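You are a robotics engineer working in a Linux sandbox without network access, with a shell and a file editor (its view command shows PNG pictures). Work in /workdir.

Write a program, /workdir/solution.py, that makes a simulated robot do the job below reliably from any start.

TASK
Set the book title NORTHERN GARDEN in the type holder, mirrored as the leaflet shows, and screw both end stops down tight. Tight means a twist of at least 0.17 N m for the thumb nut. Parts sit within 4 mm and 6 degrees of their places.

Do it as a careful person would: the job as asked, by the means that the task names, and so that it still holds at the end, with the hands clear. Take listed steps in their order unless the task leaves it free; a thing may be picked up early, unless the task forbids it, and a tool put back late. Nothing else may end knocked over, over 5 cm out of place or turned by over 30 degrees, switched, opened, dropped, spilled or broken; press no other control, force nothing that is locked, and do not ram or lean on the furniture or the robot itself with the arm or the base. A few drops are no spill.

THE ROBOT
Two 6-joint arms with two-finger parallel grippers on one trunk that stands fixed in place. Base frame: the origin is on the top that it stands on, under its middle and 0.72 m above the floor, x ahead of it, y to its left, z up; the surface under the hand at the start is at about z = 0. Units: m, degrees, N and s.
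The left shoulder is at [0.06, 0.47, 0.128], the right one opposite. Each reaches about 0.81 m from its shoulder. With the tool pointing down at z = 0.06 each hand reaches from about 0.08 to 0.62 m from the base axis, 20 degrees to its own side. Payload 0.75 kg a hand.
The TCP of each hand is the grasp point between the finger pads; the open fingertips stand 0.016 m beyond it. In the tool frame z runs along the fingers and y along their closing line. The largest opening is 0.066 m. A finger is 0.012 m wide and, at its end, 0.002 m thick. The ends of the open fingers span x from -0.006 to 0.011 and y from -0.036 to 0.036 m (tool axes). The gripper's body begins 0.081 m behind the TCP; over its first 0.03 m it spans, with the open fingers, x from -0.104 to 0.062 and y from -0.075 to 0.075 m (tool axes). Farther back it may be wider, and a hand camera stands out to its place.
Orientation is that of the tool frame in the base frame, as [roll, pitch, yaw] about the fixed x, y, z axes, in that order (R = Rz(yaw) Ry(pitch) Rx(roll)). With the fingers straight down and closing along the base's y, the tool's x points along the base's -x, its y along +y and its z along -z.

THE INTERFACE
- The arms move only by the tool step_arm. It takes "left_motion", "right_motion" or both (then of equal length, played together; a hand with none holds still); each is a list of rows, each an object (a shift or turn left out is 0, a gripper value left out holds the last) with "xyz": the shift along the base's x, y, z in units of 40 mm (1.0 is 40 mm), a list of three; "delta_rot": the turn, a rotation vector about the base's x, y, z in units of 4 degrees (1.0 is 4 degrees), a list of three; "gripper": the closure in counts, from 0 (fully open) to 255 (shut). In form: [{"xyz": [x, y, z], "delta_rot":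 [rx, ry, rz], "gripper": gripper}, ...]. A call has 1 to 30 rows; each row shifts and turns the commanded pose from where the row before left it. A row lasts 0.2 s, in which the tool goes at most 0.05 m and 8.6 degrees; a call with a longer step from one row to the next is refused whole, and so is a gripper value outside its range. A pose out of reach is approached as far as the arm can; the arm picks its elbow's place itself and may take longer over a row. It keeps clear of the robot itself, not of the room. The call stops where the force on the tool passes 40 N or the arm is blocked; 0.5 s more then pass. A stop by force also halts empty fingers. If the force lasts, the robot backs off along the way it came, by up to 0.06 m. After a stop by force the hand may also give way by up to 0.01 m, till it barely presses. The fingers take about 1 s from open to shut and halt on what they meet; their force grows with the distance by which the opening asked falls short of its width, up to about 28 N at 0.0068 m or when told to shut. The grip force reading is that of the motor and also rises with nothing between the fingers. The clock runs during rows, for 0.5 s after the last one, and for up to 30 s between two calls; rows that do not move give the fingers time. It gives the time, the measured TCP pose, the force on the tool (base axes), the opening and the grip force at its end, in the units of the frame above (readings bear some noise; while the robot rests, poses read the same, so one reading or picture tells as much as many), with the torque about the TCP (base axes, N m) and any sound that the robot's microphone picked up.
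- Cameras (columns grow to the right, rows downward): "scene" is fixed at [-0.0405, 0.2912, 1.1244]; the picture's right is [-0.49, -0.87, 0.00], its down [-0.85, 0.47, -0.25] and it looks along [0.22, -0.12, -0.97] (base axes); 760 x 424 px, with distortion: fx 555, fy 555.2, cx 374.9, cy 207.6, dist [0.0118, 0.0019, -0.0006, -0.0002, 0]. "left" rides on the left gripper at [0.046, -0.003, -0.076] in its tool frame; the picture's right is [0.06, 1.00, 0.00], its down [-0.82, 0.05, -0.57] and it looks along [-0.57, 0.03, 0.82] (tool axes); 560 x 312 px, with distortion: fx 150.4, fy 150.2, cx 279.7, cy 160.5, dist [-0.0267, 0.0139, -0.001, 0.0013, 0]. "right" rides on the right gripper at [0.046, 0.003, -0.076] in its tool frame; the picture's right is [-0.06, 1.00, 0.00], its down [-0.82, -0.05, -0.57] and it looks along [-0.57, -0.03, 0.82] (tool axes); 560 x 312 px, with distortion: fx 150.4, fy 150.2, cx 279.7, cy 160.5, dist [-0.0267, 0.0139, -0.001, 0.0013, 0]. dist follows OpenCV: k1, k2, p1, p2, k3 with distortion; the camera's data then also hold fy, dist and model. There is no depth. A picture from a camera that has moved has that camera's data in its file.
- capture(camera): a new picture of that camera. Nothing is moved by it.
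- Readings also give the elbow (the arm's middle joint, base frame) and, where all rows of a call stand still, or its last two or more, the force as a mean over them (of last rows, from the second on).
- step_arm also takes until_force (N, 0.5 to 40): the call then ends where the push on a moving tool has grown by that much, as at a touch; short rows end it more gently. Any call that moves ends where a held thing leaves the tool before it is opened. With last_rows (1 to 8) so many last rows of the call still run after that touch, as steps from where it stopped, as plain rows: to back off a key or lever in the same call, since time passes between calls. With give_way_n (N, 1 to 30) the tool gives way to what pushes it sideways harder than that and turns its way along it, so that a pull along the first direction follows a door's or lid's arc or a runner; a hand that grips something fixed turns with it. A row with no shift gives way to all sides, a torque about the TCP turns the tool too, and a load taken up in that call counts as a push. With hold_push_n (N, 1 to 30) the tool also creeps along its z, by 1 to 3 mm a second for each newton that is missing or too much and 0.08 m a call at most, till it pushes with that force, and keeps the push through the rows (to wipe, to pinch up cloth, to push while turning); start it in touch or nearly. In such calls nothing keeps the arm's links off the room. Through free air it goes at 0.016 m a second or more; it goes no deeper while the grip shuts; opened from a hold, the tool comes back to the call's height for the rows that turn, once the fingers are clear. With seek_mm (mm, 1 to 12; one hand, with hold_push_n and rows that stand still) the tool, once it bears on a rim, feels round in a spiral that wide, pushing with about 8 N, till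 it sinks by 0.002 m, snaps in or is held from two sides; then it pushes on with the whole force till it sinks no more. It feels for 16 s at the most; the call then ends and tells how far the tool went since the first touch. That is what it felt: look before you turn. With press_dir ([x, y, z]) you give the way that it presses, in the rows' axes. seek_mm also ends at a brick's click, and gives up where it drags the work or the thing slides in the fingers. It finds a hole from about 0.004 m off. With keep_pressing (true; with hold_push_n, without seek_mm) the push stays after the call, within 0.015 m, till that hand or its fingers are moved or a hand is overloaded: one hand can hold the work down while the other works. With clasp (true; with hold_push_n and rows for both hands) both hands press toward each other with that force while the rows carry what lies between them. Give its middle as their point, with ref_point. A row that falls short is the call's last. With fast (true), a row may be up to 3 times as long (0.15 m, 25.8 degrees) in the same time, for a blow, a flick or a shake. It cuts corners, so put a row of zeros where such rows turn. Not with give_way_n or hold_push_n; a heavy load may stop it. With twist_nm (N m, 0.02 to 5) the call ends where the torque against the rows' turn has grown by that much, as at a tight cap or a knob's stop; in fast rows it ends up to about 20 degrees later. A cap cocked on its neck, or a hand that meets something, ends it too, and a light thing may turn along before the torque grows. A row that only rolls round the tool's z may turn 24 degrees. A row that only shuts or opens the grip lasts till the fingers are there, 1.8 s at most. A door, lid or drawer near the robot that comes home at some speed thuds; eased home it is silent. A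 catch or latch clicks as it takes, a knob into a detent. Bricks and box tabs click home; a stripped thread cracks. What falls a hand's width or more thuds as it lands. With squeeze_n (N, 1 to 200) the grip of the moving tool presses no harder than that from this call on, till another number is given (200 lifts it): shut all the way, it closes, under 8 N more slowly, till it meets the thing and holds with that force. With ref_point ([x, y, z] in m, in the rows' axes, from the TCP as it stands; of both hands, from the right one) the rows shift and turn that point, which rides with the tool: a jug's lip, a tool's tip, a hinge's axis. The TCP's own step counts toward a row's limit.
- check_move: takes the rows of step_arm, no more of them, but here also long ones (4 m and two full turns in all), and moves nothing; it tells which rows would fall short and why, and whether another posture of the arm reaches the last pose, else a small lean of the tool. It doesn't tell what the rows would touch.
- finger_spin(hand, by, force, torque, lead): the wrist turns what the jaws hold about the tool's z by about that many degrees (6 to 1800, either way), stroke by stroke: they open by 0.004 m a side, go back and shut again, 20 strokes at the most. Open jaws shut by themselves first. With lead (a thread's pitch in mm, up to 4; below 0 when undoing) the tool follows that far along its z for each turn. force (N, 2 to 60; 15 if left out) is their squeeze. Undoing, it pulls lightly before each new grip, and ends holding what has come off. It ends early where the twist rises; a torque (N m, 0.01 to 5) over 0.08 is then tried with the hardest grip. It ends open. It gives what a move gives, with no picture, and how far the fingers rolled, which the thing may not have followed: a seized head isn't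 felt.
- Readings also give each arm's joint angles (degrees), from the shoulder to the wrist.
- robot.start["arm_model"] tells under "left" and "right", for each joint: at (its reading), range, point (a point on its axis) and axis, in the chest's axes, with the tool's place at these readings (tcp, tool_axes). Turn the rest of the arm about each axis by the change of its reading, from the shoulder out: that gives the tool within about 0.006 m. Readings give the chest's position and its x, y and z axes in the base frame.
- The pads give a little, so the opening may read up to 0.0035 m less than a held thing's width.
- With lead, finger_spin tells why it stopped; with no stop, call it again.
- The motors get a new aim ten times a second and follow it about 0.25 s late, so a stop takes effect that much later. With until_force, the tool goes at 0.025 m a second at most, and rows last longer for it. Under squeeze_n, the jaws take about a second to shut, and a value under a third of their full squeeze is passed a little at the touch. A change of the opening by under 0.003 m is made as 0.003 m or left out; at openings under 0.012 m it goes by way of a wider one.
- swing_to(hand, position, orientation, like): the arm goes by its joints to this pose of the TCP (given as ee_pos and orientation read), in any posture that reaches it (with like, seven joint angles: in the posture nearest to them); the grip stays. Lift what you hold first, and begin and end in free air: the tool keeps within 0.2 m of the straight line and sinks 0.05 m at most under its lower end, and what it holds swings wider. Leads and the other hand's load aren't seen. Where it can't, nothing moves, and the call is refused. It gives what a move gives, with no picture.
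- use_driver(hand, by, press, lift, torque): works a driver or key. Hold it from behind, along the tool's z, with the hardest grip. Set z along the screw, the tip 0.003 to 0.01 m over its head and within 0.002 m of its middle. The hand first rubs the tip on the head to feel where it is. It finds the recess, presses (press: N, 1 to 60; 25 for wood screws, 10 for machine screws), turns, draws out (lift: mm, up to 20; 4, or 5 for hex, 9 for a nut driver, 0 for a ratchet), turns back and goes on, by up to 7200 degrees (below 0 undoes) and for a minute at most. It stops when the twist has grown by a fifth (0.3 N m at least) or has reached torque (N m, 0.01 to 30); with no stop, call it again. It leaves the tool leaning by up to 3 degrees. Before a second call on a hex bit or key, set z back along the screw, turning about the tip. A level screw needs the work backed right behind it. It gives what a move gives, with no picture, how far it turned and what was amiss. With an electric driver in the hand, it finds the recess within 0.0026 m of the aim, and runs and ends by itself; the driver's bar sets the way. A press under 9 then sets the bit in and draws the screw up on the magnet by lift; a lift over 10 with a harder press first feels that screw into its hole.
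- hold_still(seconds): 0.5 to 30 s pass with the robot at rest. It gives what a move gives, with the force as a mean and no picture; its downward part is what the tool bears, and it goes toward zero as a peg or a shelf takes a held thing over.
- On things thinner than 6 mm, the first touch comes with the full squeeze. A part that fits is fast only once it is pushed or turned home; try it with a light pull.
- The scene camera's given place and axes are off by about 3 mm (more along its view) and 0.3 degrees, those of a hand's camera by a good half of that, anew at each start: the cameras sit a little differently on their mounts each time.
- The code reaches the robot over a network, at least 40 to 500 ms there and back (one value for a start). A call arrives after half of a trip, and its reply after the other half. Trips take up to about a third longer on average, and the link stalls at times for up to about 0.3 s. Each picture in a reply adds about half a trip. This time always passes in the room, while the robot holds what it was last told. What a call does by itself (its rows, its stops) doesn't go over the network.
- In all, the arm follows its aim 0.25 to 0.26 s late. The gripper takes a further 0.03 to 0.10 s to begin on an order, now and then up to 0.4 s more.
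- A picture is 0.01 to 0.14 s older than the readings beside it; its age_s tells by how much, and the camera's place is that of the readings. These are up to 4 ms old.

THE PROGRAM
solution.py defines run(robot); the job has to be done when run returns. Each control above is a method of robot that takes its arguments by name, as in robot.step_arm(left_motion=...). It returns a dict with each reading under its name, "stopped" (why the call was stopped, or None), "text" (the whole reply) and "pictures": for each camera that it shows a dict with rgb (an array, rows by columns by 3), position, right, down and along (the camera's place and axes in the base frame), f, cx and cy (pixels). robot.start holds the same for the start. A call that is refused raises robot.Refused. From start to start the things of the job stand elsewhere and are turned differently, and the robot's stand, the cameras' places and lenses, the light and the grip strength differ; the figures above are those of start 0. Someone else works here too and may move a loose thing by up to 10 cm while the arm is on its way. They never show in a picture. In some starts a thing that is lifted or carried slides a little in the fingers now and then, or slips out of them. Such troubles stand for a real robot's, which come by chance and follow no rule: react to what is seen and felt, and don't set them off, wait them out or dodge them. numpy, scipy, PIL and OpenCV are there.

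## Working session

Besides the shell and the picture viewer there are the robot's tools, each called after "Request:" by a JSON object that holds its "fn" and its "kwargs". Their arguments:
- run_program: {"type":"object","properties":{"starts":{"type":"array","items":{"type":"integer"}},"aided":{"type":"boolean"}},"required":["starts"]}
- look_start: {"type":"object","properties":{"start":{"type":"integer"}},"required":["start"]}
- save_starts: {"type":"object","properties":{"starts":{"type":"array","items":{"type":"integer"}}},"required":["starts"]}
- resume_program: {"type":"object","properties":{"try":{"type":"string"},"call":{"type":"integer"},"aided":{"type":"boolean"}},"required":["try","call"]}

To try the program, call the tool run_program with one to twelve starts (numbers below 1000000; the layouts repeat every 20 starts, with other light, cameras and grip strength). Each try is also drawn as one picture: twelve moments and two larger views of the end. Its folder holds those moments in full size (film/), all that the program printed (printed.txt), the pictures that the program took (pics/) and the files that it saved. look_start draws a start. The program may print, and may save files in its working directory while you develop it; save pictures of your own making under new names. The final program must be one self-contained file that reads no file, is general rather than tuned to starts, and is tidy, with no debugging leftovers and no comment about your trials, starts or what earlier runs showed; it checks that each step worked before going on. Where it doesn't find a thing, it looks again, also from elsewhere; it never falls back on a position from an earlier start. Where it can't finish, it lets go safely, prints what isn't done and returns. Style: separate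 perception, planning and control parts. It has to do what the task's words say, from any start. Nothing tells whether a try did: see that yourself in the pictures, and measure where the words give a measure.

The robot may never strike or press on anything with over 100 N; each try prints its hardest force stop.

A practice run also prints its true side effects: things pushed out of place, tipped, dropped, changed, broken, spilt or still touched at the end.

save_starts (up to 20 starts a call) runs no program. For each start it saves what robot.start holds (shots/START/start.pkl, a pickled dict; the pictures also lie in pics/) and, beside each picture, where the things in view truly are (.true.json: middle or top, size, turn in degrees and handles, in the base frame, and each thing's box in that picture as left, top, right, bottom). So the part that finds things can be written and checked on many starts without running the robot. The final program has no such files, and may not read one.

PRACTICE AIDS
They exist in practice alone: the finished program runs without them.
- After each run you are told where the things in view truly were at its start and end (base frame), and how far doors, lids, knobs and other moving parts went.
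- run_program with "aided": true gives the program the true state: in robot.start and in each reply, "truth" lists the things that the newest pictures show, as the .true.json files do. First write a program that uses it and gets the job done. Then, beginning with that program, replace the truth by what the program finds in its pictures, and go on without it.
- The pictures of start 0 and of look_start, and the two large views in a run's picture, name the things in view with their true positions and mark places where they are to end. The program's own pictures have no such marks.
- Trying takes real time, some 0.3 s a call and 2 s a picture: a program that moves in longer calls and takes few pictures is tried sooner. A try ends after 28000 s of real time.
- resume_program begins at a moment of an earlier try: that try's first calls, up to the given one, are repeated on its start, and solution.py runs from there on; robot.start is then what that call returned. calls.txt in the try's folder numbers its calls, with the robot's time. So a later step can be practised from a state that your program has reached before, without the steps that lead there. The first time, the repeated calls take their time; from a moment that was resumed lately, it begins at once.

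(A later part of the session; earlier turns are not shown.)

```bash
cd /workdir && cat src/h_job.py
```

```text
class Delivery:
    """A held part on its way to a place in the holder. Offsets are poses relative to that place."""

    def __init__(self, arm, thing, place):
        self.arm, self.world, self.thing, self.place = arm, arm.world, thing, place

    def tool(self, offset):
        return self.world.pose(self.world.holder) @ self.place @ offset @ self.world.pose(self.arm.hand, self.thing)

    @property
    def offset(self):
        return inverse(self.place) @ self.world.pose(self.thing, self.world.holder)

    def check_grip(self):
        if self.arm.hand.opening < self.thing.shape.grip - 4:
            raise Trouble("a part slipped out of the fingers")

    def look(self, first=False):
        """Makes sure of the part and of the holder; from close by, the hand hides much of that."""
        self.check_grip()
        seen = self.arm.look()
        trace("  look", *(f"{t.name[:2]}{s.quality:.2f}" for t, s in seen.items() if t in (self.thing, self.world.holder)), difference(self.world.pose(self.thing, self.arm.hand), self.thing.anchor) / [1, 1, 1, DEG, DEG, DEG])
        holder = seen.get(self.world.holder)
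        if holder is None or holder.quality < (1 if first else 0.75) * self.world.least(holder.shape):
            self.world.holder.missed = 1
            raise Trouble("the holder is not where it was")
        if not self.world.good(seen.get(self.thing)):
            raise Trouble("a part has shifted in the fingers")

    def bring(self, offset, height):
        """Carries the part to a safe height above the offset, and looks."""
        self.arm.travel(self.tool(raised(offset, height)))
        self.look(first=True)
        self.arm.settle(self.tool(raised(offset, height - 3)), (2, 2, 6, 1, 1, 1.5))

    def aim(self, offset, tolerance):
        """Takes the part to just above the place, looks, and corrects."""
        self.arm.follow([self.tool(raised(offset, 1.5))], speed=6)
        self.look()
        self.arm.settle(self.tool(offset), tolerance, tries=8)
        self.report("aimed")
        return np.abs(self.arm.error(self.tool(offset), tolerance)).max() < 2

    def push(self, *offsets, speed=2.0):
        """Moves through the offsets as far as the holder allows; gives the height reached."""
        self.arm.follow([self.tool(offset) for offset in offsets], speed, free=False)
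        self.check_grip()
        self.world.loosen(self.world.holder, spreads(0.5, 0.5, 0, 0, 0, 0.25))
        self.world.loosen(self.thing, spreads(0.1, 0.3, 0.3, 1, 0.3, 0.3))
        self.report("pushed")
        return self.offset[2, 3]

    def press(self, offset, speed=2.0):
        """A push straight down; gives the height reached, allowing for how the arm yields."""
        return self.push(offset, speed=speed) + max(self.arm.hand.force[2] - 2, 0) / 6

    def lift(self, height):
        self.arm.follow([raised(self.arm.pose, height - self.offset[2, 3])], speed=5)

    def is_fast(self):
        """Whether the part resists a light pull; if it does not, that lifts it by 8 mm."""
        for _ in range(2):
            self.arm.follow([raised(self.arm.pose, 4)], speed=2, free=False)
            self.report("pulled")
            if self.arm.hand.force[2] < -8.5 or self.arm.hand.opening < self.thing.shape.grip - 4:
                return True
        return False

    def release(self, spread):
        self.arm.follow([raised(self.arm.pose, 0.3)], free=False, opening=self.thing.shape.grip + 10)
        self.world.put(self.thing, self.world.holder, self.place, spread)

    def inspect(self, height):
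        """Lifts the hand off the part and makes sure, from up to three heights, that it sits in its place."""
        for way in (height, 12, 12):
            self.arm.follow([raised(self.arm.pose, way)], speed=8)
            seen = self.arm.look()
            self.report("left")
            trace("  quality", seen[self.thing].quality if self.thing in seen else None, self.world.pose(self.world.holder)[:2, 3], heading(self.world.pose(self.world.holder)) / DEG)
            if self.world.good(seen.get(self.thing)) and np.abs(self.offset[:3, 3]).max() < 3.5:
                return
        self.world.forget(self.thing)
        raise Trouble("a part does not sit in its place")

    def report(self, tag):
        trace(" ", tag, difference(self.offset, np.eye(4)) / [1, 1, 1, DEG, DEG, DEG], self.arm.hand.force, self.arm.stopped)


class Handler:
    """Finds the loose parts, takes them up and puts them down, and deals with those that fall."""

    def __init__(self, robot):
        self.world = World(robot.start)
        self.arms = {side: Arm(robot, self.world, side) for side in SIDES}
        self.active, self.sweeps = self.arms["left"], 0
        self.stuck = set()    # fallen parts that there was no way to stand up
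        self.homes = {}       # where the spare letters stood before a part fell near them

    @property
    def plan(self):
        return Planner(self.world, self.arms.values(), self.active)

    def use(self, arm):
        """Makes room for an arm."""
        for other in self.arms.values():
            if other is not arm:
                other.park()
        self.active = arm
        return arm

    # ------------------------------------------------------------------ finding

    def survey(self):
        """Looks over the whole table, yielding the arm after each picture."""
        self.sweeps += 1
        for arm in self.plan.arms:
            for pose in viewpoints(self.use(arm).side, self.sweeps - 1):
                if arm.reaches(pose):
                    self.get_bearings(arm)
                    arm.travel(pose, opening=66)
                    arm.look(discover=True)
                    yield arm

    def circle(self, place, first=0.0, close=False):
        """Looks at a place from four sides, yielding the arm after each picture."""
        arm, poses = self.plan.tour(place, first + np.arange(4) * np.pi / 2, close)
        for pose in poses:
            self.use(arm).travel(pose, opening=66)
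            arm.look(discover=True)
            yield arm

    def get_bearings(self, arm):
        """An arm that has not seen the holder yet first looks at its dots, from up to three places."""
        world, holder = self.world, self.world.holder
        if holder is not None and not arm.hand.knows_holder:
            dots = apply(world.pose(holder), (DOT_X, DOT_Y, 0))
            poses = (pointing_down(dots[0] + x, dots[1] + y * np.sign(arm.chain.shoulder[1] - dots[1]), 130)
                     for y in range(0, 300, 25) for x in (60, 90))
            for pose in itertools.islice((pose for pose in poses if arm.reaches(raised(pose, 60))), 3):
                if not arm.hand.knows_holder:
                    arm.travel(pose, opening=66)
                    arm.look(discover=True)

    def find_holder(self):
        def found():
            return self.world.holder is not None and not self.world.holder.missed

        if not found() and not any(found() for _ in self.survey()):
            raise Trouble("the holder is not to be seen")

    def search(self, name, place=None):
        """Looks for a part round a place, or everywhere; it may stand or have fallen over. Tells whether it is found."""
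        world, hunt, before = self.world, Hunt(name), set(self.world.loose(name))

        def stands(tour):
            for arm in tour:
                if any(thing.seen > 1 for thing in set(world.loose(name)) - before):
                    return True
                hunt.add(world.view, world.camera(arm.hand)[0], world.scene())
            return bool(set(world.loose(name)) - before)

        def credible(merit, pose, least):
            space, middle = Space(world), apply(pose, hunt.shape.middle)
            trace("  fitted" if least > 0.45 else "  candidate", middle, pose[2, :3], merit, space.bears(hunt.shape, pose))
            return merit > (least if space.beyond(middle) < 55 else 0.68) and (least < 0.45 or space.bears(hunt.shape, pose))

        if stands(self.survey() if place is None else self.circle(np.r_[place[:2], TRAY + 11])):
            return True
        places = hunt.places(np.mean(world.ground, axis=0), 480) if place is None else hunt.places(place, 150)
        places = [place for place in places if Space(world).beyond(place) < 130]
        for merit, pose in sorted(map(hunt.fit, places[:14]), key=lambda fit: -fit[0])[:4]:
            place = apply(pose, hunt.shape.middle)
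            if room(world.scene(), place) < 4 or not credible(merit, pose, 0.38):
                continue
            x, y = pose[:2, np.abs(pose[2, :3]).argmin()]
            if stands(self.circle(place, np.arctan2(y, x), close=True)):
                return True
            merit, pose = max((hunt.fit(place) for _ in range(3)), key=lambda fit: fit[0])
            if credible(merit, pose, 0.48):
                kind = name
                if name in LETTERS:
                    kind, pose = hunt.read(pose, {name} | (set(world.missing()) & set(LETTERS)))
                world.enter_fallen(kind, pose)
                if kind == name:
                    return True
        return False

    def gather(self):
        """Finds the parts that have gone missing, stands up those that have fallen, and puts spare ones back."""
        world = self.world
        for _ in range(16):
            fallen = [thing for thing in world.fallen() if thing not in self.stuck]
            world.lost = [entry for entry in world.lost if entry[0] in world.missing()]
            if fallen:
                if not self.shift(fallen[0]):
                    trace("STUCK", fallen[0].name, world.pose(fallen[0])[:3, 3], world.pose(fallen[0])[2, :3])
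                    self.stuck.add(fallen[0])
            elif world.lost:
                entry = world.lost[-1]
                trace("--- search", repr(entry[0]), entry[1])
                if not self.search(*entry):
                    self.search(entry[0])
                world.lost = [other for other in world.lost if other is not entry]
            elif self.homes:
                name, home = next(iter(self.homes.items()))
                for thing in world.loose(name)[:1]:
                    if strayed(world.pose(thing), home):
                        self.shift(thing, lambda places: np.linalg.norm(places - home[:2, 3], axis=1), lambda pose: not strayed(pose, home))
                del self.homes[name]

    # ------------------------------------------------------------------ taking

    def fetch(self, name, place, row):
        """Gives the delivery of a part of that name, which a hand then holds."""
        world = self.world
        self.find_holder()
        if not world.loose(name):
            self.stuck.clear()
            self.gather()
        if not world.loose(name):
            self.search(name)
            self.gather()
        if not world.loose(name):
            raise Trouble("the part is not to be found, or cannot be stood up")
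        goal = world.pose(world.holder) @ place
        if not self.plan.choice(name, goal, row):
            self.relay(name, goal, row)
        choice = self.plan.choice(name, goal, row)
        if not choice:
            raise Trouble("the part is out of reach")
        thing, arm, hold = choice
        trace("---", name, arm.side, world.pose(thing)[:2, 3])
        world.turn(thing, spare_turn(thing.shape, world.pose(thing), goal))
        grip = thing.shape.grip
        self.pick(self.use(arm), thing, hold, grip, widest_opening(world.scene(thing), world.pose(thing) @ hold, grip))
        return Delivery(arm, thing, place)

    def relay(self, name, goal, row):
        """Sets a part down where an arm that reaches the goal can take it."""
        world, plan = self.world, self.plan
        for thing in sorted(world.loose(name), key=lambda thing: np.linalg.norm((world.pose(thing) - goal)[:2, 3])):
            if self.shift(thing, lambda places: 4 * plan.stretch(places) + np.linalg.norm(places - world.pose(thing)[:2, 3], axis=1),
                          lambda pose: any(plan.deliveries(thing, pose, goal, row))):
                self.gather()
                return

    def shift(self, thing, cost=None, useful=None):
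        """Moves a part to a better place, tipping it toward upright; tells whether there was a way."""
        way = self.plan.shift(thing, cost, useful)
        if way:
            arm, pinch, stand = way
            self.pick(self.use(arm), thing, *pinch)
            self.put_down(arm, stand)
        return bool(way)

    def pick(self, arm, thing, hold, grip, opening):
        world, name = self.world, thing.name

        def above(height):
            pose = world.pose(thing)
            top = apply(pose, thing.shape.corners)[:, 2].max() + 1
            return raised(pose @ hold, top + height - apply(pose @ hold, finger_bulk(opening))[:, 2].min())

        def look():
            seen = arm.look(discover=True)
            trace("  see", seen[thing].quality if thing in seen else None)
            if not world.good(seen.get(thing)) or thing.name != name:
                if thing.name == name and thing.slot is not None:
                    world.forget(thing)
                raise Trouble("a part is not where it was")

        def fits():
            return widest_opening(world.scene(thing), world.pose(thing) @ hold, grip) >= opening

        fitted = fits()
        arm.travel(above(14), opening=opening)
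        look()
        if np.abs(arm.error(above(12), (2, 2, 7, 1, 1, 2))).max() > 1:
            arm.settle(above(9), (2, 2, 7, 1, 1, 2))
            look()
        if fitted and not fits():
            raise Trouble("another part is in the fingers' way")
        pose = world.pose(thing)
        arm.follow([pose @ hold], speed=6)
        arm.settle(pose @ hold, (1.0, 2, 1.2, 1, 1, 2), tries=3)
        trace("  grasp", arm.error(pose @ hold, [1] * 6), arm.hand.force)
        arm.grip(0)
        trace("  width", arm.hand.opening, grip)
        width = arm.hand.opening + PAD_GIVE
        on_its_side = name == SPACER and grip == SORT_LENGTH and abs(width - SPACER_HEIGHT) < abs(width - grip) - 0.2
        if on_its_side or abs(width - grip) > (2 if thing.shape is thing.shape.upright else 7):
            arm.grip(opening)
            world.forget(thing)
            if on_its_side and width > grip - 2:
                world.enter_fallen(name, pose @ frame(z=SORT_LENGTH / 2) @ tipped(0, 90) @ frame(z=-SPACER_HEIGHT / 2))
            raise Trouble("the fingers did not get the part as it was seen")
        world.put(thing, arm.hand, world.pose(thing, arm.hand), spreads(1.5, 0.7, 0.7, 1.5, 1, 2))

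    def put_down(self, arm, stand):
        """Sets the held part on the tray in a pose, and looks at it."""
        world, thing = self.world, self.world.held(arm.hand)
        arm.travel(raised(stand, 35) @ world.pose(arm.hand, thing))
        arm.look(discover=True)
        hold, grip = world.pose(arm.hand, thing), arm.hand.opening
        if grip < 6 or room(world.scene(), apply(stand, thing.shape.corners)).min() < 2:
            raise Trouble("a part has slipped, or its place is not free")
        arm.follow([raised(stand, 5) @ hold], speed=6)
        arm.follow([raised(stand, -1.5) @ hold], speed=2, free=False)
        trace("  put", arm.error(stand @ hold, [1] * 6), arm.hand.force, arm.hand.opening)
        if (arm.pose - stand @ hold)[2, 3] > 6 and not thing.balked:
            thing.balked = True
            world.taken.append(apply(stand, thing.shape.middle)[:2])
            raise Trouble("something lies where a part was to be put")
        arm.follow([raised(arm.pose, 0.3)], free=False, opening=widest_opening(world.scene(), arm.pose, grip) or grip + 6)
        world.forget(thing)
        arm.follow([raised(arm.pose, 35)], speed=8)
        above = pointing_down(*apply(stand, thing.shape.middle)[:2], 80, heading(arm.pose @ DOWN))
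        if arm.reaches(above):
            arm.follow([above], speed=15, opening=66)
        arm.look(discover=True)

    def recover(self):
        """After a trouble: lifts the hand clear and frees it."""
        world, arm = self.world, self.active
        thing = world.held(arm.hand)
        if thing and arm.hand.opening < 6:
            for spare in world.loose():
                if spare.name in SPARES and np.linalg.norm((world.pose(spare) - arm.pose)[:2, 3]) < 130:
                    self.homes.setdefault(spare.name, world.pose(spare))
            world.forget(thing)
        arm.rise()
        if world.held(arm.hand):
            stand = self.plan.resting_place(arm, thing)
            if stand is None:
                raise Trouble("there is no room to put a part down")
            self.put_down(arm, stand)
        else:
            arm.grip(66)
            arm.look(discover=True)


class Job(Handler):
    """The steps of the job, each checked before the next one."""

    TRIES = 10

    def __init__(self, robot):
        super().__init__(robot)
        self.placed, self.tight = {}, set()

    def look_round(self):
        for _ in self.survey():
            pass
        if self.world.holder is None or len(self.world.loose()) < 8:
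            raise Trouble("the holder or the parts are not to be seen")
        self.world.ground = [self.world.pose(thing)[:2, 3] for thing in self.world.loose()]
        self.world.census = collections.Counter(thing.name for thing in self.world.loose()) | NEEDED

    def set_sort(self, row, index, name, distance):
        """Tips a sort into its row, lets the wall guide it, and slides it against the one before."""
        delivery = self.fetch(name, seat(row, distance), row)
        before = self.placed.get((row, index - 1))

        def at(across, gap, height, tilt=0):
            return frame(across, row * gap, height) @ tipped(0, -tilt)

        def clearance():
            return 3.5 + (row * (self.world.pose(before, self.world.holder)[1, 3] - before.anchor[1, 3]) if before else 0)

        sides = [side for side in (-1, 1) if delivery.arm.reaches(delivery.tool(at(4 * side, 4, 14, 11 * side)))] or [-1]
        delivery.bring(at(2.5 * sides[0], clearance(), 14, 8 * sides[0]), 20)
        for side, deeper in zip(sides * 4, (0, 1, 2, 3)):
            if not delivery.aim(at(2.5 * side, clearance(), 14, 8 * side), (1.3, 1.2, 2, 1, 1, 0.8)):
                continue
            gap = clearance() - 0.5
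            way = at(2.5 * side, gap, 5.5 - deeper, 8 * side), at(-1.7 * side, gap, 4 - deeper, 6 * side), at(-0.7 * side, gap, 1)
            if delivery.push(*way) < 6 or delivery.push(at(-0.3 * side, gap, 2.5)) < 6:
                break
            delivery.lift(14)
        else:
            raise Trouble("a sort does not go into its row")
        delivery.look()
        for extra in (0, 1, 2):
            if delivery.push(at(0, -1.5 - extra, 1), at(0, -1.5 - extra, -1.5 - extra)) < 2.2 and row * delivery.offset[1, 3] < 1.2:
                break
        delivery.release(spreads(0.4, 1.0, 0, 0, 0, 1))
        delivery.inspect(25)
        self.placed[row, index] = delivery.thing

    def check_rows(self):
        """A sort that has been knocked over at the open end of its row has to be set again."""
        for (row, index), thing in list(self.placed.items()):
            if thing.missed > 2 and isinstance(index, int) and not {(row, index + 1), (row, "stop")} & set(self.placed):
                trace("UNPLACED", thing.name)
                self.world.forget(self.placed.pop((row, index)))

    def fit_stop(self, row):
        """Drops a stop over its stud with the nose raised, then levels it against the row."""
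        delivery = self.fetch("stop", stud(row, BASE_TOP), row)
        top = STUD_TOP - BASE_TOP

        def at(back, height, tilt=0, yaw=0, across=0):
            return frame(row * across, back, height, yaw * DEG) @ tipped(-tilt, 0)

        delivery.bring(at(0, top + 3, 4), 17)
        for x, y in AIMS:
            if not delivery.aim(at(y + 0.3, top + 3, 4, across=x), (0.6, 0.5, 1.5, 1, 1, 0.5)):
                continue
            if (delivery.press(at(y + 0.3, top - 4, 4, across=x)) < top - 2.2
                    or delivery.press(at(y + 0.8, top - 6, 4, across=x)) < top - 2.8):
                break
            delivery.lift(top + 3)
        else:
            raise Trouble("a stop does not go over its stud")
        delivery.look()
        for yaw in (0, 2, -2, 0):
            if delivery.push(at(1, min(delivery.offset[2, 3], top - 8), 3, yaw), at(1, 3, 1, -yaw)) < 6.5:
                break
        else:
            raise Trouble("a stop's nose does not go into the row")
        delivery.look()
        for extra in (0, 1.5):
            if delivery.push(at(0, 1), at(0, -1.5 - extra)) < 2:
                break
        delivery.release(spreads(0.6, 0.6, 0.3, 0, 0, 1.5))
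        delivery.inspect(35)
        self.placed[row, "stop"] = delivery.thing

    def start_nut(self, row):
        """Sets a nut on the thread of its stud and gives it its first turn."""
        delivery = self.fetch("nut", frame(*stud(row, THREAD_TOP)[:3, 3]), row)
        top = STUD_TOP - THREAD_TOP
        delivery.bring(frame(z=top + 2), 20)
        for x, y in AIMS:
            if not delivery.aim(frame(x, row * y, top + 2), (0.4, 0.4, 1.0, 1, 1, 4)):
                continue
            delivery.press(frame(x, row * y, top - 2.5), speed=1)
            if delivery.press(frame(x, row * y, max(delivery.offset[2, 3] - 4.5, -1.5)), speed=1) < 0.5 or delivery.is_fast():
                break
        else:
            raise Trouble("a nut does not go onto its stud")
        delivery.arm.roll(STROKE / 2, 8, twist_nm=0.15)
        delivery.release(spreads(0.3, 0.3, 2, 0, 0, 0))
        self.placed[row, "nut"] = delivery.thing

    def reach_for(self, nut, row):
        """Brings open fingers round a nut that is on its stud, unless they are there; gives the arm."""
        world = self.world
        if np.linalg.norm(world.pose(nut, self.active.hand)[:3, 3]) > 30:
            self.find_holder()
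            routes = list(self.plan.routes(nut.name, world.pose(nut), world.pose(nut), grasps(nut.shape, row)))
            if not routes:
                raise Trouble("a nut is out of reach")
            _, arm, hold = min(routes, key=lambda route: route[0])
            self.use(arm).travel(raised(world.pose(nut), 35) @ hold, opening=nut.shape.grip + 12)
            world.loosen(nut, spreads(0, 0, 1.5, 0, 0, 0))
            first = arm.look()
            arm.settle(raised(world.pose(nut), 28) @ hold, (1.5, 1.5, 5, 1, 1, 4))
            second = arm.look()
            if not world.good(second.get(world.holder)):
                world.holder.missed = 1
                raise Trouble("the holder is not where it was")
            if not world.good(first.get(nut)) and not world.good(second.get(nut)):
                world.forget(self.placed.pop((row, "nut")))
                raise Trouble("a nut has come off its stud")
            arm.follow([world.pose(nut) @ hold], speed=5)
        return self.active

    def tighten(self, row):
        """Runs a nut down stroke by stroke, then turns it on until the twist is enough."""
        world, nut, seated = self.world, self.placed[row, "nut"], BASE_TOP + STOP_PLATE
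        arm, stiff, marks = self.reach_for(nut, row), False, 0
        across = np.copysign(90 * DEG, heading(world.pose(arm.hand, world.holder) @ DOWN))
        for stroke in range(45):
            turn = wrap(heading(world.pose(arm.hand, world.holder) @ DOWN) - across) / DEG - STROKE / 2
            arm.roll(turn, 22, opening=nut.shape.grip + 7)
            if stroke % 3 == 0 or stiff:
                world.loosen(nut, spreads(0, 0, 0.8, 0, 0, 0))
                world.loosen(world.holder, spreads(1, 1, 0, 0, 0, 0.6) * (6 if stiff else 1))
                seen = arm.look()
                trace("  nut", world.pose(nut, world.holder)[:3, 3], seen[nut].quality if nut in seen else None, seen[world.holder].quality if world.holder in seen else None, world.pose(world.holder)[:2, 3])
                if not world.good(seen.get(nut)) and not world.good(seen.get(world.holder)):
                    world.holder.missed = 1
                    raise Trouble("the holder is not where it was")
                height = world.pose(nut, world.holder)[2, 3]
            goal = world.pose(world.holder) @ frame(*stud(row, max(height, seated))[:3, 3]) @ grasp(nut.shape, across + STROKE / 2 * DEG, row)
            arm.settle(goal, (1, 1, 1.3, 1, 1, 6), tries=4)
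            if np.abs(arm.error(goal, (4, 4, 5, 4, 4, 20))).max() > 1:
                raise Trouble("the hand does not get round the nut")
            arm.roll(STROKE, 8, opening=0, sink=0.5, twist_nm=0.15)
            trace("   ", stroke, arm.error(goal, [1] * 6)[:5], arm.hand.force, arm.hand.torque[2], arm.hand.opening, arm.stopped and arm.stopped[30:70])
            height -= PITCH * STROKE / 360
            if arm.hand.opening < nut.shape.grip - 6:
                raise Trouble("the fingers have lost the nut")
            stiff = "torque" in (arm.stopped or "")
            if stiff and height < seated + 1.5:
                marks += self.snug(arm, 3 - marks)
            if marks == 3:
                self.tight.add(row)
                arm.grip(nut.shape.grip + 7)
                arm.follow([raised(arm.pose, 35)], speed=8)
                return
        raise Trouble("a nut does not get tight")

    @staticmethod
    def snug(arm, wanted):
        """Turns on in small steps until the twist has passed its mark so often; tells how often it did."""
        marks = 0
        for _ in range(12):
            if marks < wanted:
                arm.roll(3, 3)
                marks += arm.hand.torque[2] > TWIST
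                trace("    twist", arm.hand.torque[2])
        return marks

    def open_steps(self):
        """What is still to be done, in order: a title, a method and its arguments for each."""
        steps = [("looking over the table", self.world.ground, self.look_round, ())]
        for row, index, name, distance in slots():
            steps.append((f"sort {index + 1} of the {ROW_NAMES[row]} row", (row, index) in self.placed, self.set_sort,
                          (row, index, name, distance)))
        for row in ROWS:
            steps.append((f"the {ROW_NAMES[row]} end stop", (row, "stop") in self.placed, self.fit_stop, (row,)))
        for row in ROWS:
            steps.append((f"setting on the {ROW_NAMES[row]} nut", (row, "nut") in self.placed, self.start_nut, (row,)))
            steps.append((f"tightening the {ROW_NAMES[row]} nut", row in self.tight, self.tighten, (row,)))
        return [(title, action, arguments) for title, done, action, arguments in steps if not done]

    def run(self):
        tries, trouble = collections.Counter(), None
        while self.open_steps() and tries[self.open_steps()[0][0]] < self.TRIES:
            tries[self.open_steps()[0][0]] += 1
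            checkpoint(self)
            try:
                if trouble:
                    self.recover()
                    trouble = None
                if self.world.ground:
                    self.check_rows()
                    self.gather()
                _, action, arguments = self.open_steps()[0]
                action(*arguments)
            except Trouble as error:
                trouble = str(error)
                trace("TROUBLE", self.open_steps()[0][0], trouble)
                print(*["TROUBLE", self.open_steps()[0][0], trouble] * ("practice" not in trouble), end="; ")
        self.withdraw(trouble)

    def withdraw(self, trouble):
        """Frees the hands and parks them, and tells what is not done."""
        for action in [self.recover] * bool(trouble) + [arm.park for arm in self.arms.values()]:
            try:
                action()
            except Trouble as error:
                print("While clearing the hands:", error)
        if self.open_steps():
            print(f"Gave up: {trouble}. Not done:", ", ".join(title for title, _, _ in self.open_steps()))
        else:
            print("The title is set and both stops are tight.")


def run(robot):
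    Job(robot).run()
```

```bash
cd /workdir && cat src/a_geom.py src/f_plan.py src/g_arm.py
```

```text
"""Sets the title NORTHERN GARDEN in the type holder and screws both end stops down.

Lengths are in mm and poses are 4 x 4 matrices. The file has four parts: geometry,
perception, planning and control.
"""
import collections
import itertools

import cv2
import numpy as np
from scipy.spatial.transform import Rotation

# ============================================================================ geometry

DEG = np.pi / 180
SIDES = ("left", "right")


def frame(x=0.0, y=0.0, z=0.0, yaw=0.0):
    """A pose that stands upright at a place, turned by yaw (radians)."""
    c, s = np.cos(yaw), np.sin(yaw)
    return np.array([[c, -s, 0, x], [s, c, 0, y], [0, 0, 1, z], [0, 0, 0, 1.0]])


def step(six):
    """The pose given by a shift and a rotation vector."""
    pose = np.eye(4)
    pose[:3, :3] = cv2.Rodrigues(np.array(six[3:], float))[0]
    pose[:3, 3] = six[:3]
    return pose


def inverse(pose):
    back = np.eye(4)
    back[:3, :3] = pose[:3, :3].T
    back[:3, 3] = -pose[:3, :3].T @ pose[:3, 3]
    return back


def apply(pose, points):
    return np.asarray(points, float) @ pose[:3, :3].T + pose[:3, 3]


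def difference(goal, pose):
    """Shift and rotation vector, in base axes, that lead from pose to goal."""
    turn = Rotation.from_matrix(goal[:3, :3] @ pose[:3, :3].T).as_rotvec()
    return np.r_[goal[:3, 3] - pose[:3, 3], turn]


def moved(pose, six):
    """The pose after a shift and a turn about its own origin, both in base axes."""
    result = step(six)
    result[:3, :3] = result[:3, :3] @ pose[:3, :3]
    result[:3, 3] += pose[:3, 3]
    return result


def raised(pose, height):
    return frame(z=height) @ pose


def tipped(about_x, about_y):
    """A turn about a level axis, in degrees."""
    return step([0, 0, 0, about_x * DEG, about_y * DEG, 0])


def heading(pose):
    return np.arctan2(pose[1, 0], pose[0, 0])


def wrap(angle, period=2 * np.pi):
    return (angle + period / 2) % period - period / 2


def skew(v):
    return np.array([[0, -v[2], v[1]], [v[2], 0, -v[0]], [-v[1], v[0], 0]])


def adjoint(pose):
    """Maps a small motion in the pose's own axes to the same motion about the base origin."""
    result = np.zeros((6, 6))
    result[:3, :3] = result[3:, 3:] = pose[:3, :3]
    result[:3, 3:] = skew(pose[:3, 3]) @ pose[:3, :3]
    return result


DOWN = np.diag([-1.0, 1.0, -1.0, 1.0])


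def pointing_down(x, y, z, yaw=0.0):
    return frame(x, y, z, yaw) @ DOWN


def read_pose(reply, side):
    pose = np.eye(4)
    pose[:3, :3] = Rotation.from_euler("xyz", reply[side + "_orientation"], degrees=True).as_matrix()
    pose[:3, 3] = 1000 * np.array(reply[side + "_ee_pos"])
    return pose


class Chain:
    """The kinematics of one arm as its motors read them."""

    USED = [0, 1, 3, 4, 5, 6]

    def __init__(self, start, side):
        model = start["arm_model"][side]
        chest = np.array(start["chest position"])
        self.rest = np.radians(model["at"])[self.USED]
        self.range = np.radians(model["range"])[self.USED]
        axes = np.array(model["axis"])[self.USED]
        self.axes = axes / np.linalg.norm(axes, axis=1)[:, None]
        self.points = 1000 * (np.array(model["point"])[self.USED] + chest)
        self.tool = np.eye(4)
        self.tool[:3, :3] = Rotation.from_matrix(np.array(model["tool_axes"]).T).as_matrix()
        self.tool[:3, 3] = 1000 * (model["tcp"] + chest)
        self.shoulder = self.points[1]

    def forward(self, joints):
        """The tool's pose, and its motion about the base origin for each joint."""
        pose, motions = np.eye(4), np.empty((6, 6))
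        for j in range(6):
            axis, point = pose[:3, :3] @ self.axes[j], apply(pose, self.points[j])
            motions[:3, j], motions[3:, j] = skew(point) @ axis, axis
            turn = step(np.r_[0, 0, 0, axis * (joints[j] - self.rest[j])])
            turn[:3, 3] = point - turn[:3, :3] @ point
            pose = turn @ pose
        return pose @ self.tool, motions

    def guess(self, goal):
        """The resting posture, swung toward the goal and turned like it."""
        swing = np.subtract(*(np.arctan2(*(pose[:3, 3] - self.points[0])[1::-1]) for pose in (goal, self.tool)))
        joints = self.rest.copy()
        joints[0] += wrap(swing) * np.sign(self.axes[0, 2])
        joints[5] = wrap(joints[5] + (heading(goal) - heading(self.tool) - swing) * np.sign(self.axes[5, 2]))
        return joints

    def solve(self, goal, joints, forward=None):
        """Joint angles near the given ones that reach the goal, or None."""
        joints = np.array(joints, float)
        for _ in range(40):
            pose, motions = (forward or self.forward)(joints)
            error = difference(goal, pose)
            if np.abs(error * [1, 1, 1, 200, 200, 200]).max() < 0.005:
                return joints
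            change = np.linalg.solve(adjoint(frame(*-pose[:3, 3])) @ motions, error)
            joints += change * min(1.0, 0.4 / np.abs(change).max())
            joints[2] = max(joints[2], 0.5 * DEG)
        return None


# ============================================================================ planning

ROWS = {1: "NORTHERN", -1: SPACER + "GARDEN"[::-1] + SPACER}   # far and near row, each from its closed end
TRAVEL = 112.0        # height of the TCP at which a held part clears everything
GRIP_DEPTH = 8.5
STROKE = 100.0        # degrees; the fingers stay clear of the stop's upright
TWIST = 0.26          # N m as read, which holds some friction of the wrist
AIMS = [(-0.3, 0), (-0.3, 0), (-0.3, -0.7), (-1, 0), (-0.3, 0.7), (0.5, 0), (-0.8, -0.6), (0.3, 0.6)]   # tried in turn over a stud
ROW_NAMES = {1: "far", -1: "near"}
SYMMETRIC = "HNO" + SPACER
NEEDED = collections.Counter([*"".join(ROWS.values())] + ["stop", "nut"] * len(ROWS))
SPARES = set(LETTERS) - set(NEEDED)


def viewpoints(side, sweep):
    """Poses from which a hand's camera covers its half of the table; each sweep has other ones."""
    sign = 1 if side == "left" else -1
    x, y, z = ((0, 0, 120), (-25, 60, 100), (20, -45, 105))[sweep % 3]
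    grid = [(240, 70), (300, 40), (360, 50), (360, 280), (300, 280), (240, 280), (180, 280), (180, 110)]
    return [pointing_down(x + along, sign * (y + across), z) for along, across in grid]


def parking(side):
    return pointing_down(250, 330 if side == "left" else -330, 200)


def slots():
    """Row, place in the row, name and distance from the closed end of each sort, in order."""
    for row, names in ROWS.items():
        ends = np.cumsum([SHAPES[name].width for name in names])
        for index, name in enumerate(names):
            yield row, index, name, ends[index] - SHAPES[name].width / 2


def seat(row, distance):
    """The pose in the holder of a sort whose middle is that far from the row's closed end."""
    return frame(row * ROW_OFFSET, row * (distance - ROW_END), ROW_FLOOR)


def stud(row, height):
    """A pose on a row's stud, turned as its end stop must be."""
    return frame(row * ROW_OFFSET, row * STUD_OFFSET, height, 0 if row > 0 else np.pi)


def grasp(shape, yaw, row):
    """The tool's pose on a part that is meant for a row."""
    if shape.name == "nut":
        return pointing_down(0, 0, NUT_HEIGHT - 8 + FINGER_TIP, yaw)
    along, tips = (-14.0, 2.0) if shape.name == "stop" else (2.0 * row, shape.height - GRIP_DEPTH)
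    return pointing_down(0, along, tips + FINGER_TIP, yaw) @ frame(-PAD_MIDDLE)


def grasps(shape, row):
    return [grasp(shape, yaw, row) for yaw in (90 * DEG, -90 * DEG)]


def has_leeway(name, joints):
    """Whether the joints leave room to tilt a stop, or to turn a nut to and fro."""
    return {"stop": joints[2] > 22 * DEG, "nut": abs(joints[5]) < (160 - STROKE / 2) * DEG}.get(name, True)


def strayed(pose, home):
    return np.linalg.norm((pose - home)[:2, 3]) > 30 or abs(wrap(heading(pose) - heading(home))) > 18 * DEG


def spare_turn(shape, pose, goal):
    """The turn under which a standing part looks the same and faces most like its goal."""
    turn = wrap(heading(goal) - heading(pose))
    return turn if shape.name == "nut" else np.pi * (shape.name in SYMMETRIC and abs(turn) > 90 * DEG)


def widest_opening(scene, tool, grip):
    """How far the jaws can open at a grasp without meeting another thing; 0 if there is no room."""
    return next((min(grip + extra, 66) for extra in (16, 11, 6) if room(scene, apply(tool, finger_bulk(grip + extra))).min() > 2), 0)


def pitched(degrees):
    """The tool's turn about its closing line that lowers the camera's side."""
    return tipped(0, -degrees)


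def stations(place, azimuth, close):
    """Tool poses from which the camera sees a place from one side, the best first."""
    for turn, (pitch, radius, height) in itertools.product((0, 20, -20, 40, -40), ((22, 35, 42), (22, 35, 58), (0, 65, 68))
                                                           if close else ((0, 45, 85),)):
        way = azimuth + turn * DEG
        yield pointing_down(*place + (radius * np.cos(way), radius * np.sin(way), height), way + np.pi) @ pitched(pitch)


class Space:
    """Where there is room for the hand and for a part, with that part taken out of the scene."""

    PITCHES = (-32, 42)   # beyond these the hand's body comes too near the tray

    def __init__(self, world, thing=None):
        self.scene, self.hull = world.scene(thing), cv2.boxPoints(cv2.minAreaRect(np.array(world.ground, np.float32)))
        self.fixed = [entry for entry in self.scene if entry[0].name == "holder"]
        self.shape, self.taken = thing.shape.upright if thing else None, world.taken

    def beyond(self, point):
        """How far a point lies outside the area where the parts stood; other things may be there."""
        return -cv2.pointPolygonTest(self.hull, (point[0], point[1]), True)

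    def outreach(self, tool):
        """How far the hand stands out of that area, low down."""
        corners = apply(tool, list(itertools.product((-104, 62), (-75, 75), (-81, -130))))
        return max(0, *(self.beyond(corner) - 25 - 0.7 * corner[2] for corner in corners))

    def bears(self, shape, pose):
        """Whether a part could lie in that pose: on something, and not within it."""
        points = apply(pose, np.r_[shape.corners, shape.points])
        lowest = points[:, 2].min()
        return lowest > -5 and min(lowest - TRAY, room(self.scene, points).min()) < 4.5 < room(self.scene, apply(pose, shape.middle))

    def holds_hand(self, tool, opening):
        points = apply(tool, hand_bulk(opening))
        return points[:, 2].min() > TRAY + 15 and room(self.scene, points).min() > 10

    def places(self, spacing, cost):
        """Free places among the parts, the cheapest and roomiest first."""
        left, top, width, height = cv2.boundingRect(self.hull)
        places = np.array([(x, y, TRAY + 4) for x in range(left, left + width, spacing) for y in range(top, top + height, spacing)
                           if self.beyond((x, y)) <= 0 and all(np.hypot(*place - (x, y)) > 35 for place in self.taken)])
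        spare = room(self.scene, places) - np.linalg.norm(np.ptp(self.shape.corners, axis=0)[:2]) / 2
        places, spare = places[spare > 2, :2], spare[spare > 2]
        return places[np.argsort(cost(places) + 15 * np.maximum(15 - spare, 0))]

    def admits(self, stand, hold, grip):
        """Whether the held part can be set down in that pose and let go."""
        return (room(self.scene, apply(stand, self.shape.corners)).min() > 4 and widest_opening(self.scene, stand @ hold, grip) > 0
                and self.holds_hand(stand @ hold, grip + 12))

    def rest(self, hold):
        """The best posture in which the part can be let go from a hold: its rank, the lean, and the tool's pitches."""
        options = [(9, 0, 0, 0)]
        for rank, axis in self.shape.rests:
            x, _, z = -axis @ hold[:3, :3]
            level = np.arctan2(x, z) / DEG
            pitch = np.clip(level, *self.PITCHES)
            lean = np.arccos(min(x * np.sin(pitch * DEG) + z * np.cos(pitch * DEG), 1)) / DEG
            if lean < self.shape.lean:
                options.append((rank, lean, pitch, level))
        return min(options)

    def stand(self, hold, pitch, place, yaw):
        """The pose of the held part when it touches the tray at a place."""
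        pose = pointing_down(0, 0, 0, yaw) @ pitched(pitch) @ inverse(hold)
        return frame(*place - apply(pose, self.shape.middle)[:2], TRAY - apply(pose, self.shape.corners)[:, 2].min()) @ pose

    def pinches(self, pose, worst=2):
        """The holds on the part in a pose from which it can be set down at that rank or better.

        Each comes with its cost, its width and the opening for it, the cheapest first.
        """
        floor, options = min(apply(pose, self.shape.corners)[:, 2].min(), TRAY), []
        for (middle, axis, grip), sign, pitch, depth in itertools.product(
                self.shape.handles, (1, -1), (0, -14, 14, -25, 25, 36, *self.PITCHES), (2, -3)):
            across = sign * pose[:3, :3] @ axis
            if abs(across[2]) > 0.6:
                continue
            tool, ahead = frame(*apply(pose, middle)), np.cross(Z, across) / np.hypot(*across[:2])
            tool[:3, :3] = np.c_[ahead, across, np.cross(ahead, across)]
            tool = tool @ pitched(pitch) @ frame(-PAD_MIDDLE, 0, depth - FINGER_TIP)
            hold, fingers = inverse(pose) @ tool, apply(tool, finger_bulk(grip + 7))
            rank, lean, last_pitch, _ = self.rest(hold)
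            if (rank > worst or fingers[:, 2].min() < floor + 1.5 or room(self.fixed + [(self.shape, pose)], fingers).min() < 1
                    or not self.holds_hand(tool, grip + 16)):
                continue
            opening = widest_opening(self.scene, tool, grip)
            cost = (300 * rank + 2 * lean + 0.8 * abs(pitch) + 0.3 * abs(last_pitch) + 0.5 * max(pitch, 0) - 5 * depth
                    + 100 * abs(across[2]) + 8 * self.outreach(tool) + (5 * (grip + 16 - opening) if opening else 700))
            options.append((cost, hold, grip, opening or grip + 7))
        return sorted(options, key=lambda option: option[0])


class Planner:
    """Chooses arms, grasps and places. Of two arms that would do, the one at work is preferred."""

    def __init__(self, world, arms, active):
        self.world, self.arms, self.active = world, sorted(arms, key=lambda arm: arm is not active), active

    def tour(self, place, azimuths, close):
        """The arm that can look at a place from the most sides, and its poses for that."""
        space, tours = Space(self.world), []
        for arm in self.arms:
            poses = [next((pose for pose in stations(place, azimuth, close) if space.outreach(pose) <= 25
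                           and room(space.scene, apply(pose, finger_bulk(66))).min() > 10
                           and space.holds_hand(pose, 66) and arm.reaches(pose)), None) for azimuth in azimuths]
            tours.append((arm, sorted((pose for pose in poses if pose is not None), key=lambda pose: arm.solve(pose)[5],
                                      reverse=bool(arm.hand.joints[5] > 0))))
        return max(tours, key=lambda tour: len(tour[1]))

    def routes(self, name, start, goal, holds):
        """The arms and grasps that can take a part from one pose to another, each with its cost."""
        for arm, hold in itertools.product(self.arms, holds):
            tools = [start @ hold, goal @ hold]
            if all(arm.reaches(tool) for tool in tools):
                joints = arm.solve(raised(tools[1], TRAVEL - tools[1][2, 3]))
                reach = sum(np.linalg.norm(tool[:2, 3] - arm.chain.shoulder[:2]) for tool in tools)
                if has_leeway(name, joints):
                    yield reach + 100 * abs(joints[5]) + 60 * (arm is not self.active), arm, hold

    def deliveries(self, thing, pose, goal, row):
        """The arms and grasps that can take a standing part from a pose straight to its goal."""
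        scene, shape = self.world.scene(thing), thing.shape.upright
        pose = pose @ frame(yaw=spare_turn(shape, pose, goal))
        holds = [hold for hold in grasps(shape, row) if widest_opening(scene, pose @ hold, shape.grip)]
        return self.routes(shape.name, pose, goal, holds)

    def choice(self, name, goal, row):
        """The part, arm and grasp that serve best to bring a part of that name to the goal, or None."""
        options = [(cost, thing, arm, hold) for thing in self.world.loose(name)
                   for cost, arm, hold in self.deliveries(thing, self.world.pose(thing), goal, row)]
        return min(options, key=lambda option: option[0])[1:] if options else None

    def stretch(self, places):
        """How far the farther arm has to reach to each place."""
        return np.max([np.linalg.norm(places - arm.chain.shoulder[:2], axis=1) for arm in self.arms], axis=0)

    def shift(self, thing, cost=None, useful=None):
        """An arm, a pinch and a pose to set the part down in that leave it better off, or None.

        Places are tried in the order of `cost`. If the part then stands, `useful` tells whether
        that pose will do; if it does not, it must be fit for tipping up.
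        """
        space, pose = Space(self.world, thing), self.world.pose(thing)
        places = space.places(8, cost) if cost else space.places(20, lambda places: np.linalg.norm(places - pose[:2, 3], axis=1))
        pinches = ((arm, pinch) for pinch in space.pinches(pose) for arm in self.arms if arm.reaches(pose @ pinch[1]))
        for arm, (_, hold, grip, opening) in itertools.islice(pinches, 12):
            rank, _, pitch, level = space.rest(hold)
            idle = 0 < space.shape.nearest_rest(pose)[0] <= rank
            for place, turn in itertools.product(places[:25], sorted(range(-150, 181, 30), key=abs)[idle:]):
                yaw = heading(pose @ hold @ DOWN) + turn * DEG
                stand, settled = (space.stand(hold, angle, place, yaw) for angle in (pitch, level))
                if space.outreach(stand @ hold) or not space.admits(stand, hold, grip) or not arm.reaches(stand @ hold):
                    continue
                if self.can_tip(arm, space, raised(settled, -2), rank) if rank else not useful or useful(settled):
                    trace("--- shift", thing.name, arm.side, pose[:3, 3], pose[2, :3], "rank", rank, "pitch", np.arcsin(-(pose @ hold)[2, 0]) / DEG, pitch, level, "open", grip, opening, "to", place, turn)
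                    return arm, (hold, grip, opening), stand
        return None

    @staticmethod
    def can_tip(arm, space, pose, rank):
        """Whether the arm could tip a part further from that pose, also if it came to lie a little turned."""
        return any(all(arm.reaches(moved(pose @ hold, [0, 0, 0, 0, 0, turn * DEG])) for turn in (10, -10))
                   for cost, hold, _, _ in space.pinches(pose, rank - 1)[:4] if cost < 300 * rank + 200)

    def resting_place(self, arm, thing):
        """A pose on the tray, near by, in which the arm can leave the part that it holds, or None."""
        space, hold = Space(self.world, thing), self.world.pose(arm.hand, thing)
        places = space.places(10, lambda places: np.linalg.norm(places - arm.chain.shoulder[:2], axis=1)
                              + 2 * np.linalg.norm(places - arm.pose[:2, 3], axis=1))
        stands = (space.stand(hold, space.rest(hold)[2], place, heading(arm.pose @ DOWN) + turn * DEG)
                  for turn in (0, 45, -45, 90, -90) for place in places)
        return next((stand for stand in stands if space.admits(stand, hold, arm.hand.opening) and arm.reaches(stand @ hold)), None)


# ============================================================================ control


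class Trouble(Exception):
    """A step did not work out."""


class Arm:
    """Moves one hand to true poses, allowing for the sag and the friction of its joints."""

    SLACK = np.radians([0.17, 1.0, 0.47, 0.13, 0.17, 0.17])
    SCATTER = np.radians([0.04, 0.15, 0.08, 0.08, 0.08, 0.05])
    SWING = 76.0 * DEG    # a wider swing of the shoulder would bring the arm too near the trunk
    BEND = 20.0 * DEG     # a straighter wrist would have to spin

    def __init__(self, robot, world, side):
        self.robot, self.world, self.side = robot, world, side
        self.hand = world.hands[side]
        self.chain, self.stopped, self.refused = self.hand.chain, None, []
        self.command = self.chain.solve(pointing_down(*self.hand.read[:3, 3] + [0, 0, 8]), self.hand.joints)

    @property
    def pose(self):
        return self.world.tool(self.hand, self.hand.joints)[0]

    def solve(self, goal, near=None):
        """Joint readings at which the tool is truly at the goal, or None."""
        return self.chain.solve(goal, self.chain.guess(goal) if near is None else near, lambda q: self.world.tool(self.hand, q))

    def reaches(self, goal):
        """Whether the tool can get to the goal from above, with the joints clear of their ends."""
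        low, high = self.chain.range.T + np.radians([2, 3, 8, 2, 2, 2]) * [[1], [-1]]
        high[0], low[4] = self.SWING, self.BEND
        if np.linalg.norm(goal[:2, 3] - self.chain.shoulder[:2]) < 110 or any(
                np.linalg.norm(difference(goal, pose) / [30, 30, 90, 0.3, 0.3, 0.5]) < 1 for pose in self.refused):
            return False
        for height in (0, max(TRAVEL - goal[2, 3], 0)):
            joints = self.solve(raised(goal, height))
            if joints is None or (joints < low).any() or (joints > high).any():
                return False
        return True

    def balance(self, joints):
        """The command under which the joints would rest there without friction."""
        pose, motions = self.chain.forward(joints)
        shoulder, elbow = (adjoint(frame(*-pose[:3, 3])) @ motions)[2, 1:3] / 400
        return joints + np.radians([0, 1.45 * shoulder - 0.5 * elbow, 0.5 * elbow, 0, 0, 0])

    def note(self, reply):
        self.hand.note(reply)
        self.reply, self.stopped = reply, reply["stopped"]
        if self.stopped:
            self.command = self.hand.joints
        elif "out of reach" in reply["text"]:
            self.command, self.stopped = self.balance(self.hand.joints), "out of reach"

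    def send(self, commands, opening=None, **options):
        rows, last = [], self.chain.forward(self.command)[0]
        for command in commands:
            pose = self.chain.forward(command)[0]
            change, last = difference(pose, last), pose
            count = int(max(1, np.ceil(np.linalg.norm(change[:3]) / 48), np.ceil(np.linalg.norm(change[3:]) / (8.4 * DEG))))
            rows += [{"xyz": (change[:3] / count / 40).tolist(), "delta_rot": (change[3:] / count / 4 / DEG).tolist()}
                     for _ in range(count)]
        if opening is not None:
            rows[0]["gripper"] = self.counts(opening)
        self.command = commands[-1]
        for first in range(0, len(rows), 30):
            self.note(self.robot.step_arm(**{self.side + "_motion": rows[first:first + 30]}, **options))
            if self.stopped:
                break

    def route(self, poses, speed):
        """Joint readings along straight lines through the poses, a row apart."""
        path, last = [self.hand.joints], self.pose
        for goal in poses:
            start = path[-1]
            end = self.solve(goal, start if np.linalg.norm(difference(goal, last) / [60, 60, 60, 0.3, 0.3, 0.3]) < 2 else None)
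            if end is None:
                self.refused.append(goal)
                raise Trouble("a place is out of reach")
            way = goal[:3, 3] - last[:3, 3]
            turn = abs((end - start)[[0, 5]] @ self.chain.axes[[0, 5], 2]) + np.linalg.norm(goal[:3, 2] - last[:3, 2])
            count = int(np.ceil(max(np.linalg.norm(way) / speed, turn / min(7.5 * DEG, speed * DEG), 1)))
            for share in np.arange(1, count) / count:
                joints = start + share * (end - start)
                between = self.world.tool(self.hand, joints)[0]
                between[:3, 3] = last[:3, 3] + share * way
                exact = self.solve(between, joints)
                path.append(joints if exact is None else exact)
            path.append(end)
            last = goal
        return path

    def follow(self, poses, speed=30.0, free=True, opening=None):
        """Goes through the poses at `speed` mm a row. Where a free move ends tells where the command lies."""
        path = self.route(poses, speed)
        senses = np.clip(np.diff(path, axis=0) / (0.03 * DEG), -1, 1)
        commands = [self.balance(joints) + sense * self.SLACK for joints, sense in zip(path, [senses[0], *senses])]
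        self.send(commands + commands[-1:] * 3, opening)
        if free and not self.stopped:
            self.command = self.command - 0.8 * (path[-1] - self.hand.joints)

    def error(self, goal, tolerance):
        """The way to the goal in the tool's axes, in units of the tolerance (mm and degrees)."""
        return difference(inverse(self.pose) @ goal, np.eye(4)) / (np.array(tolerance) * [1, 1, 1, DEG, DEG, DEG])

    def settle(self, goal, tolerance, tries=6):
        """Corrects the pose in free air, with as few joints as will do."""
        scale = np.array(tolerance) * [1, 1, 1, DEG, DEG, DEG]
        for _ in range(tries):
            error = self.error(goal, tolerance)
            if np.abs(error).max() < 1:
                return True
            start = self.hand.joints
            pose, motions = self.world.tool(self.hand, start)
            slopes = adjoint(inverse(pose)) @ motions / scale[:, None]
            options = []
            for used in itertools.product((1, 0), repeat=6):
                change = np.linalg.lstsq(slopes * used, error, rcond=None)[0] * used
                options.append((np.sum((slopes @ change - error) ** 2) + np.sum((slopes * self.SCATTER * used) ** 2), change))
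            change = min(options[:-1], key=lambda option: option[0])[1]
            sense = np.sign(change)
            self.send([self.balance(start + change) + sense * self.SLACK] * 4)
            if self.stopped or self.hand.force[2] > 18:
                return False
            miss = start + change - self.hand.joints
            stuck = (sense != 0) & ((self.hand.joints - start) * sense < 0.25 * np.abs(change))
            self.command = self.command - np.where(stuck, sense * np.maximum(np.abs(miss), 0.3 * self.SLACK), 0.8 * miss)
        return np.abs(self.error(goal, tolerance)).max() < 1

    def travel(self, goal, opening=None):
        """Up, across and down to the goal."""
        here = self.pose
        way = [raised(pose, TRAVEL - pose[2, 3]) for pose in (here, goal) if pose[2, 3] < TRAVEL - 4]
        self.follow(way + [goal], opening=opening)
        if self.stopped == "out of reach":
            self.refused.append(goal)
        if self.stopped:
            raise Trouble("the arm was stopped on its way")

    def park(self):
        goal = parking(self.side)
        if np.linalg.norm((self.pose - goal)[:3, 3]) > 40:
            self.travel(goal)

    def rise(self):
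        """Straight up to the travel height from anywhere, or as far as the arm gets."""
        count = int(max(TRAVEL - self.pose[2, 3], 0) // 8)
        self.note(self.robot.step_arm(**{self.side + "_motion": [{"xyz": [0, 0, 0.2]}] * count + [{"xyz": [0, 0, 0]}] * 2}))
        self.command = self.balance(self.hand.joints)

    def grip(self, opening):
        self.send([self.command] * 3, opening)

    def roll(self, angle, rate, opening=None, sink=0.0, **options):
        """Sets the jaws, then turns the wrist clockwise by an angle at `rate` degrees a row."""
        count = int(np.ceil(abs(angle) / rate))
        axis = self.chain.forward(self.command)[0][:3, 2]
        rows = [] if opening is None else [{"gripper": self.counts(opening)}]
        rows += [{"xyz": (axis * sink / count / 40).tolist(), "delta_rot": (axis * angle / count / 4).tolist()}] * count
        turned = self.command + np.radians([0, 0, 0, 0, 0, angle * np.sign(self.chain.axes[5] @ self.chain.tool[:3, 2])])
        self.command = self.chain.solve(self.chain.forward(turned)[0] @ frame(z=sink), turned)
        self.note(self.robot.step_arm(**{self.side + "_motion": rows}, **options))

    @staticmethod
    def counts(opening):
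        return int(np.clip(round(255 * (1 - opening / 66)), 0, 255))

    def look(self, discover=False):
        return self.world.observe(self.hand, self.robot.capture(camera=self.side)["pictures"][self.side], discover)
```

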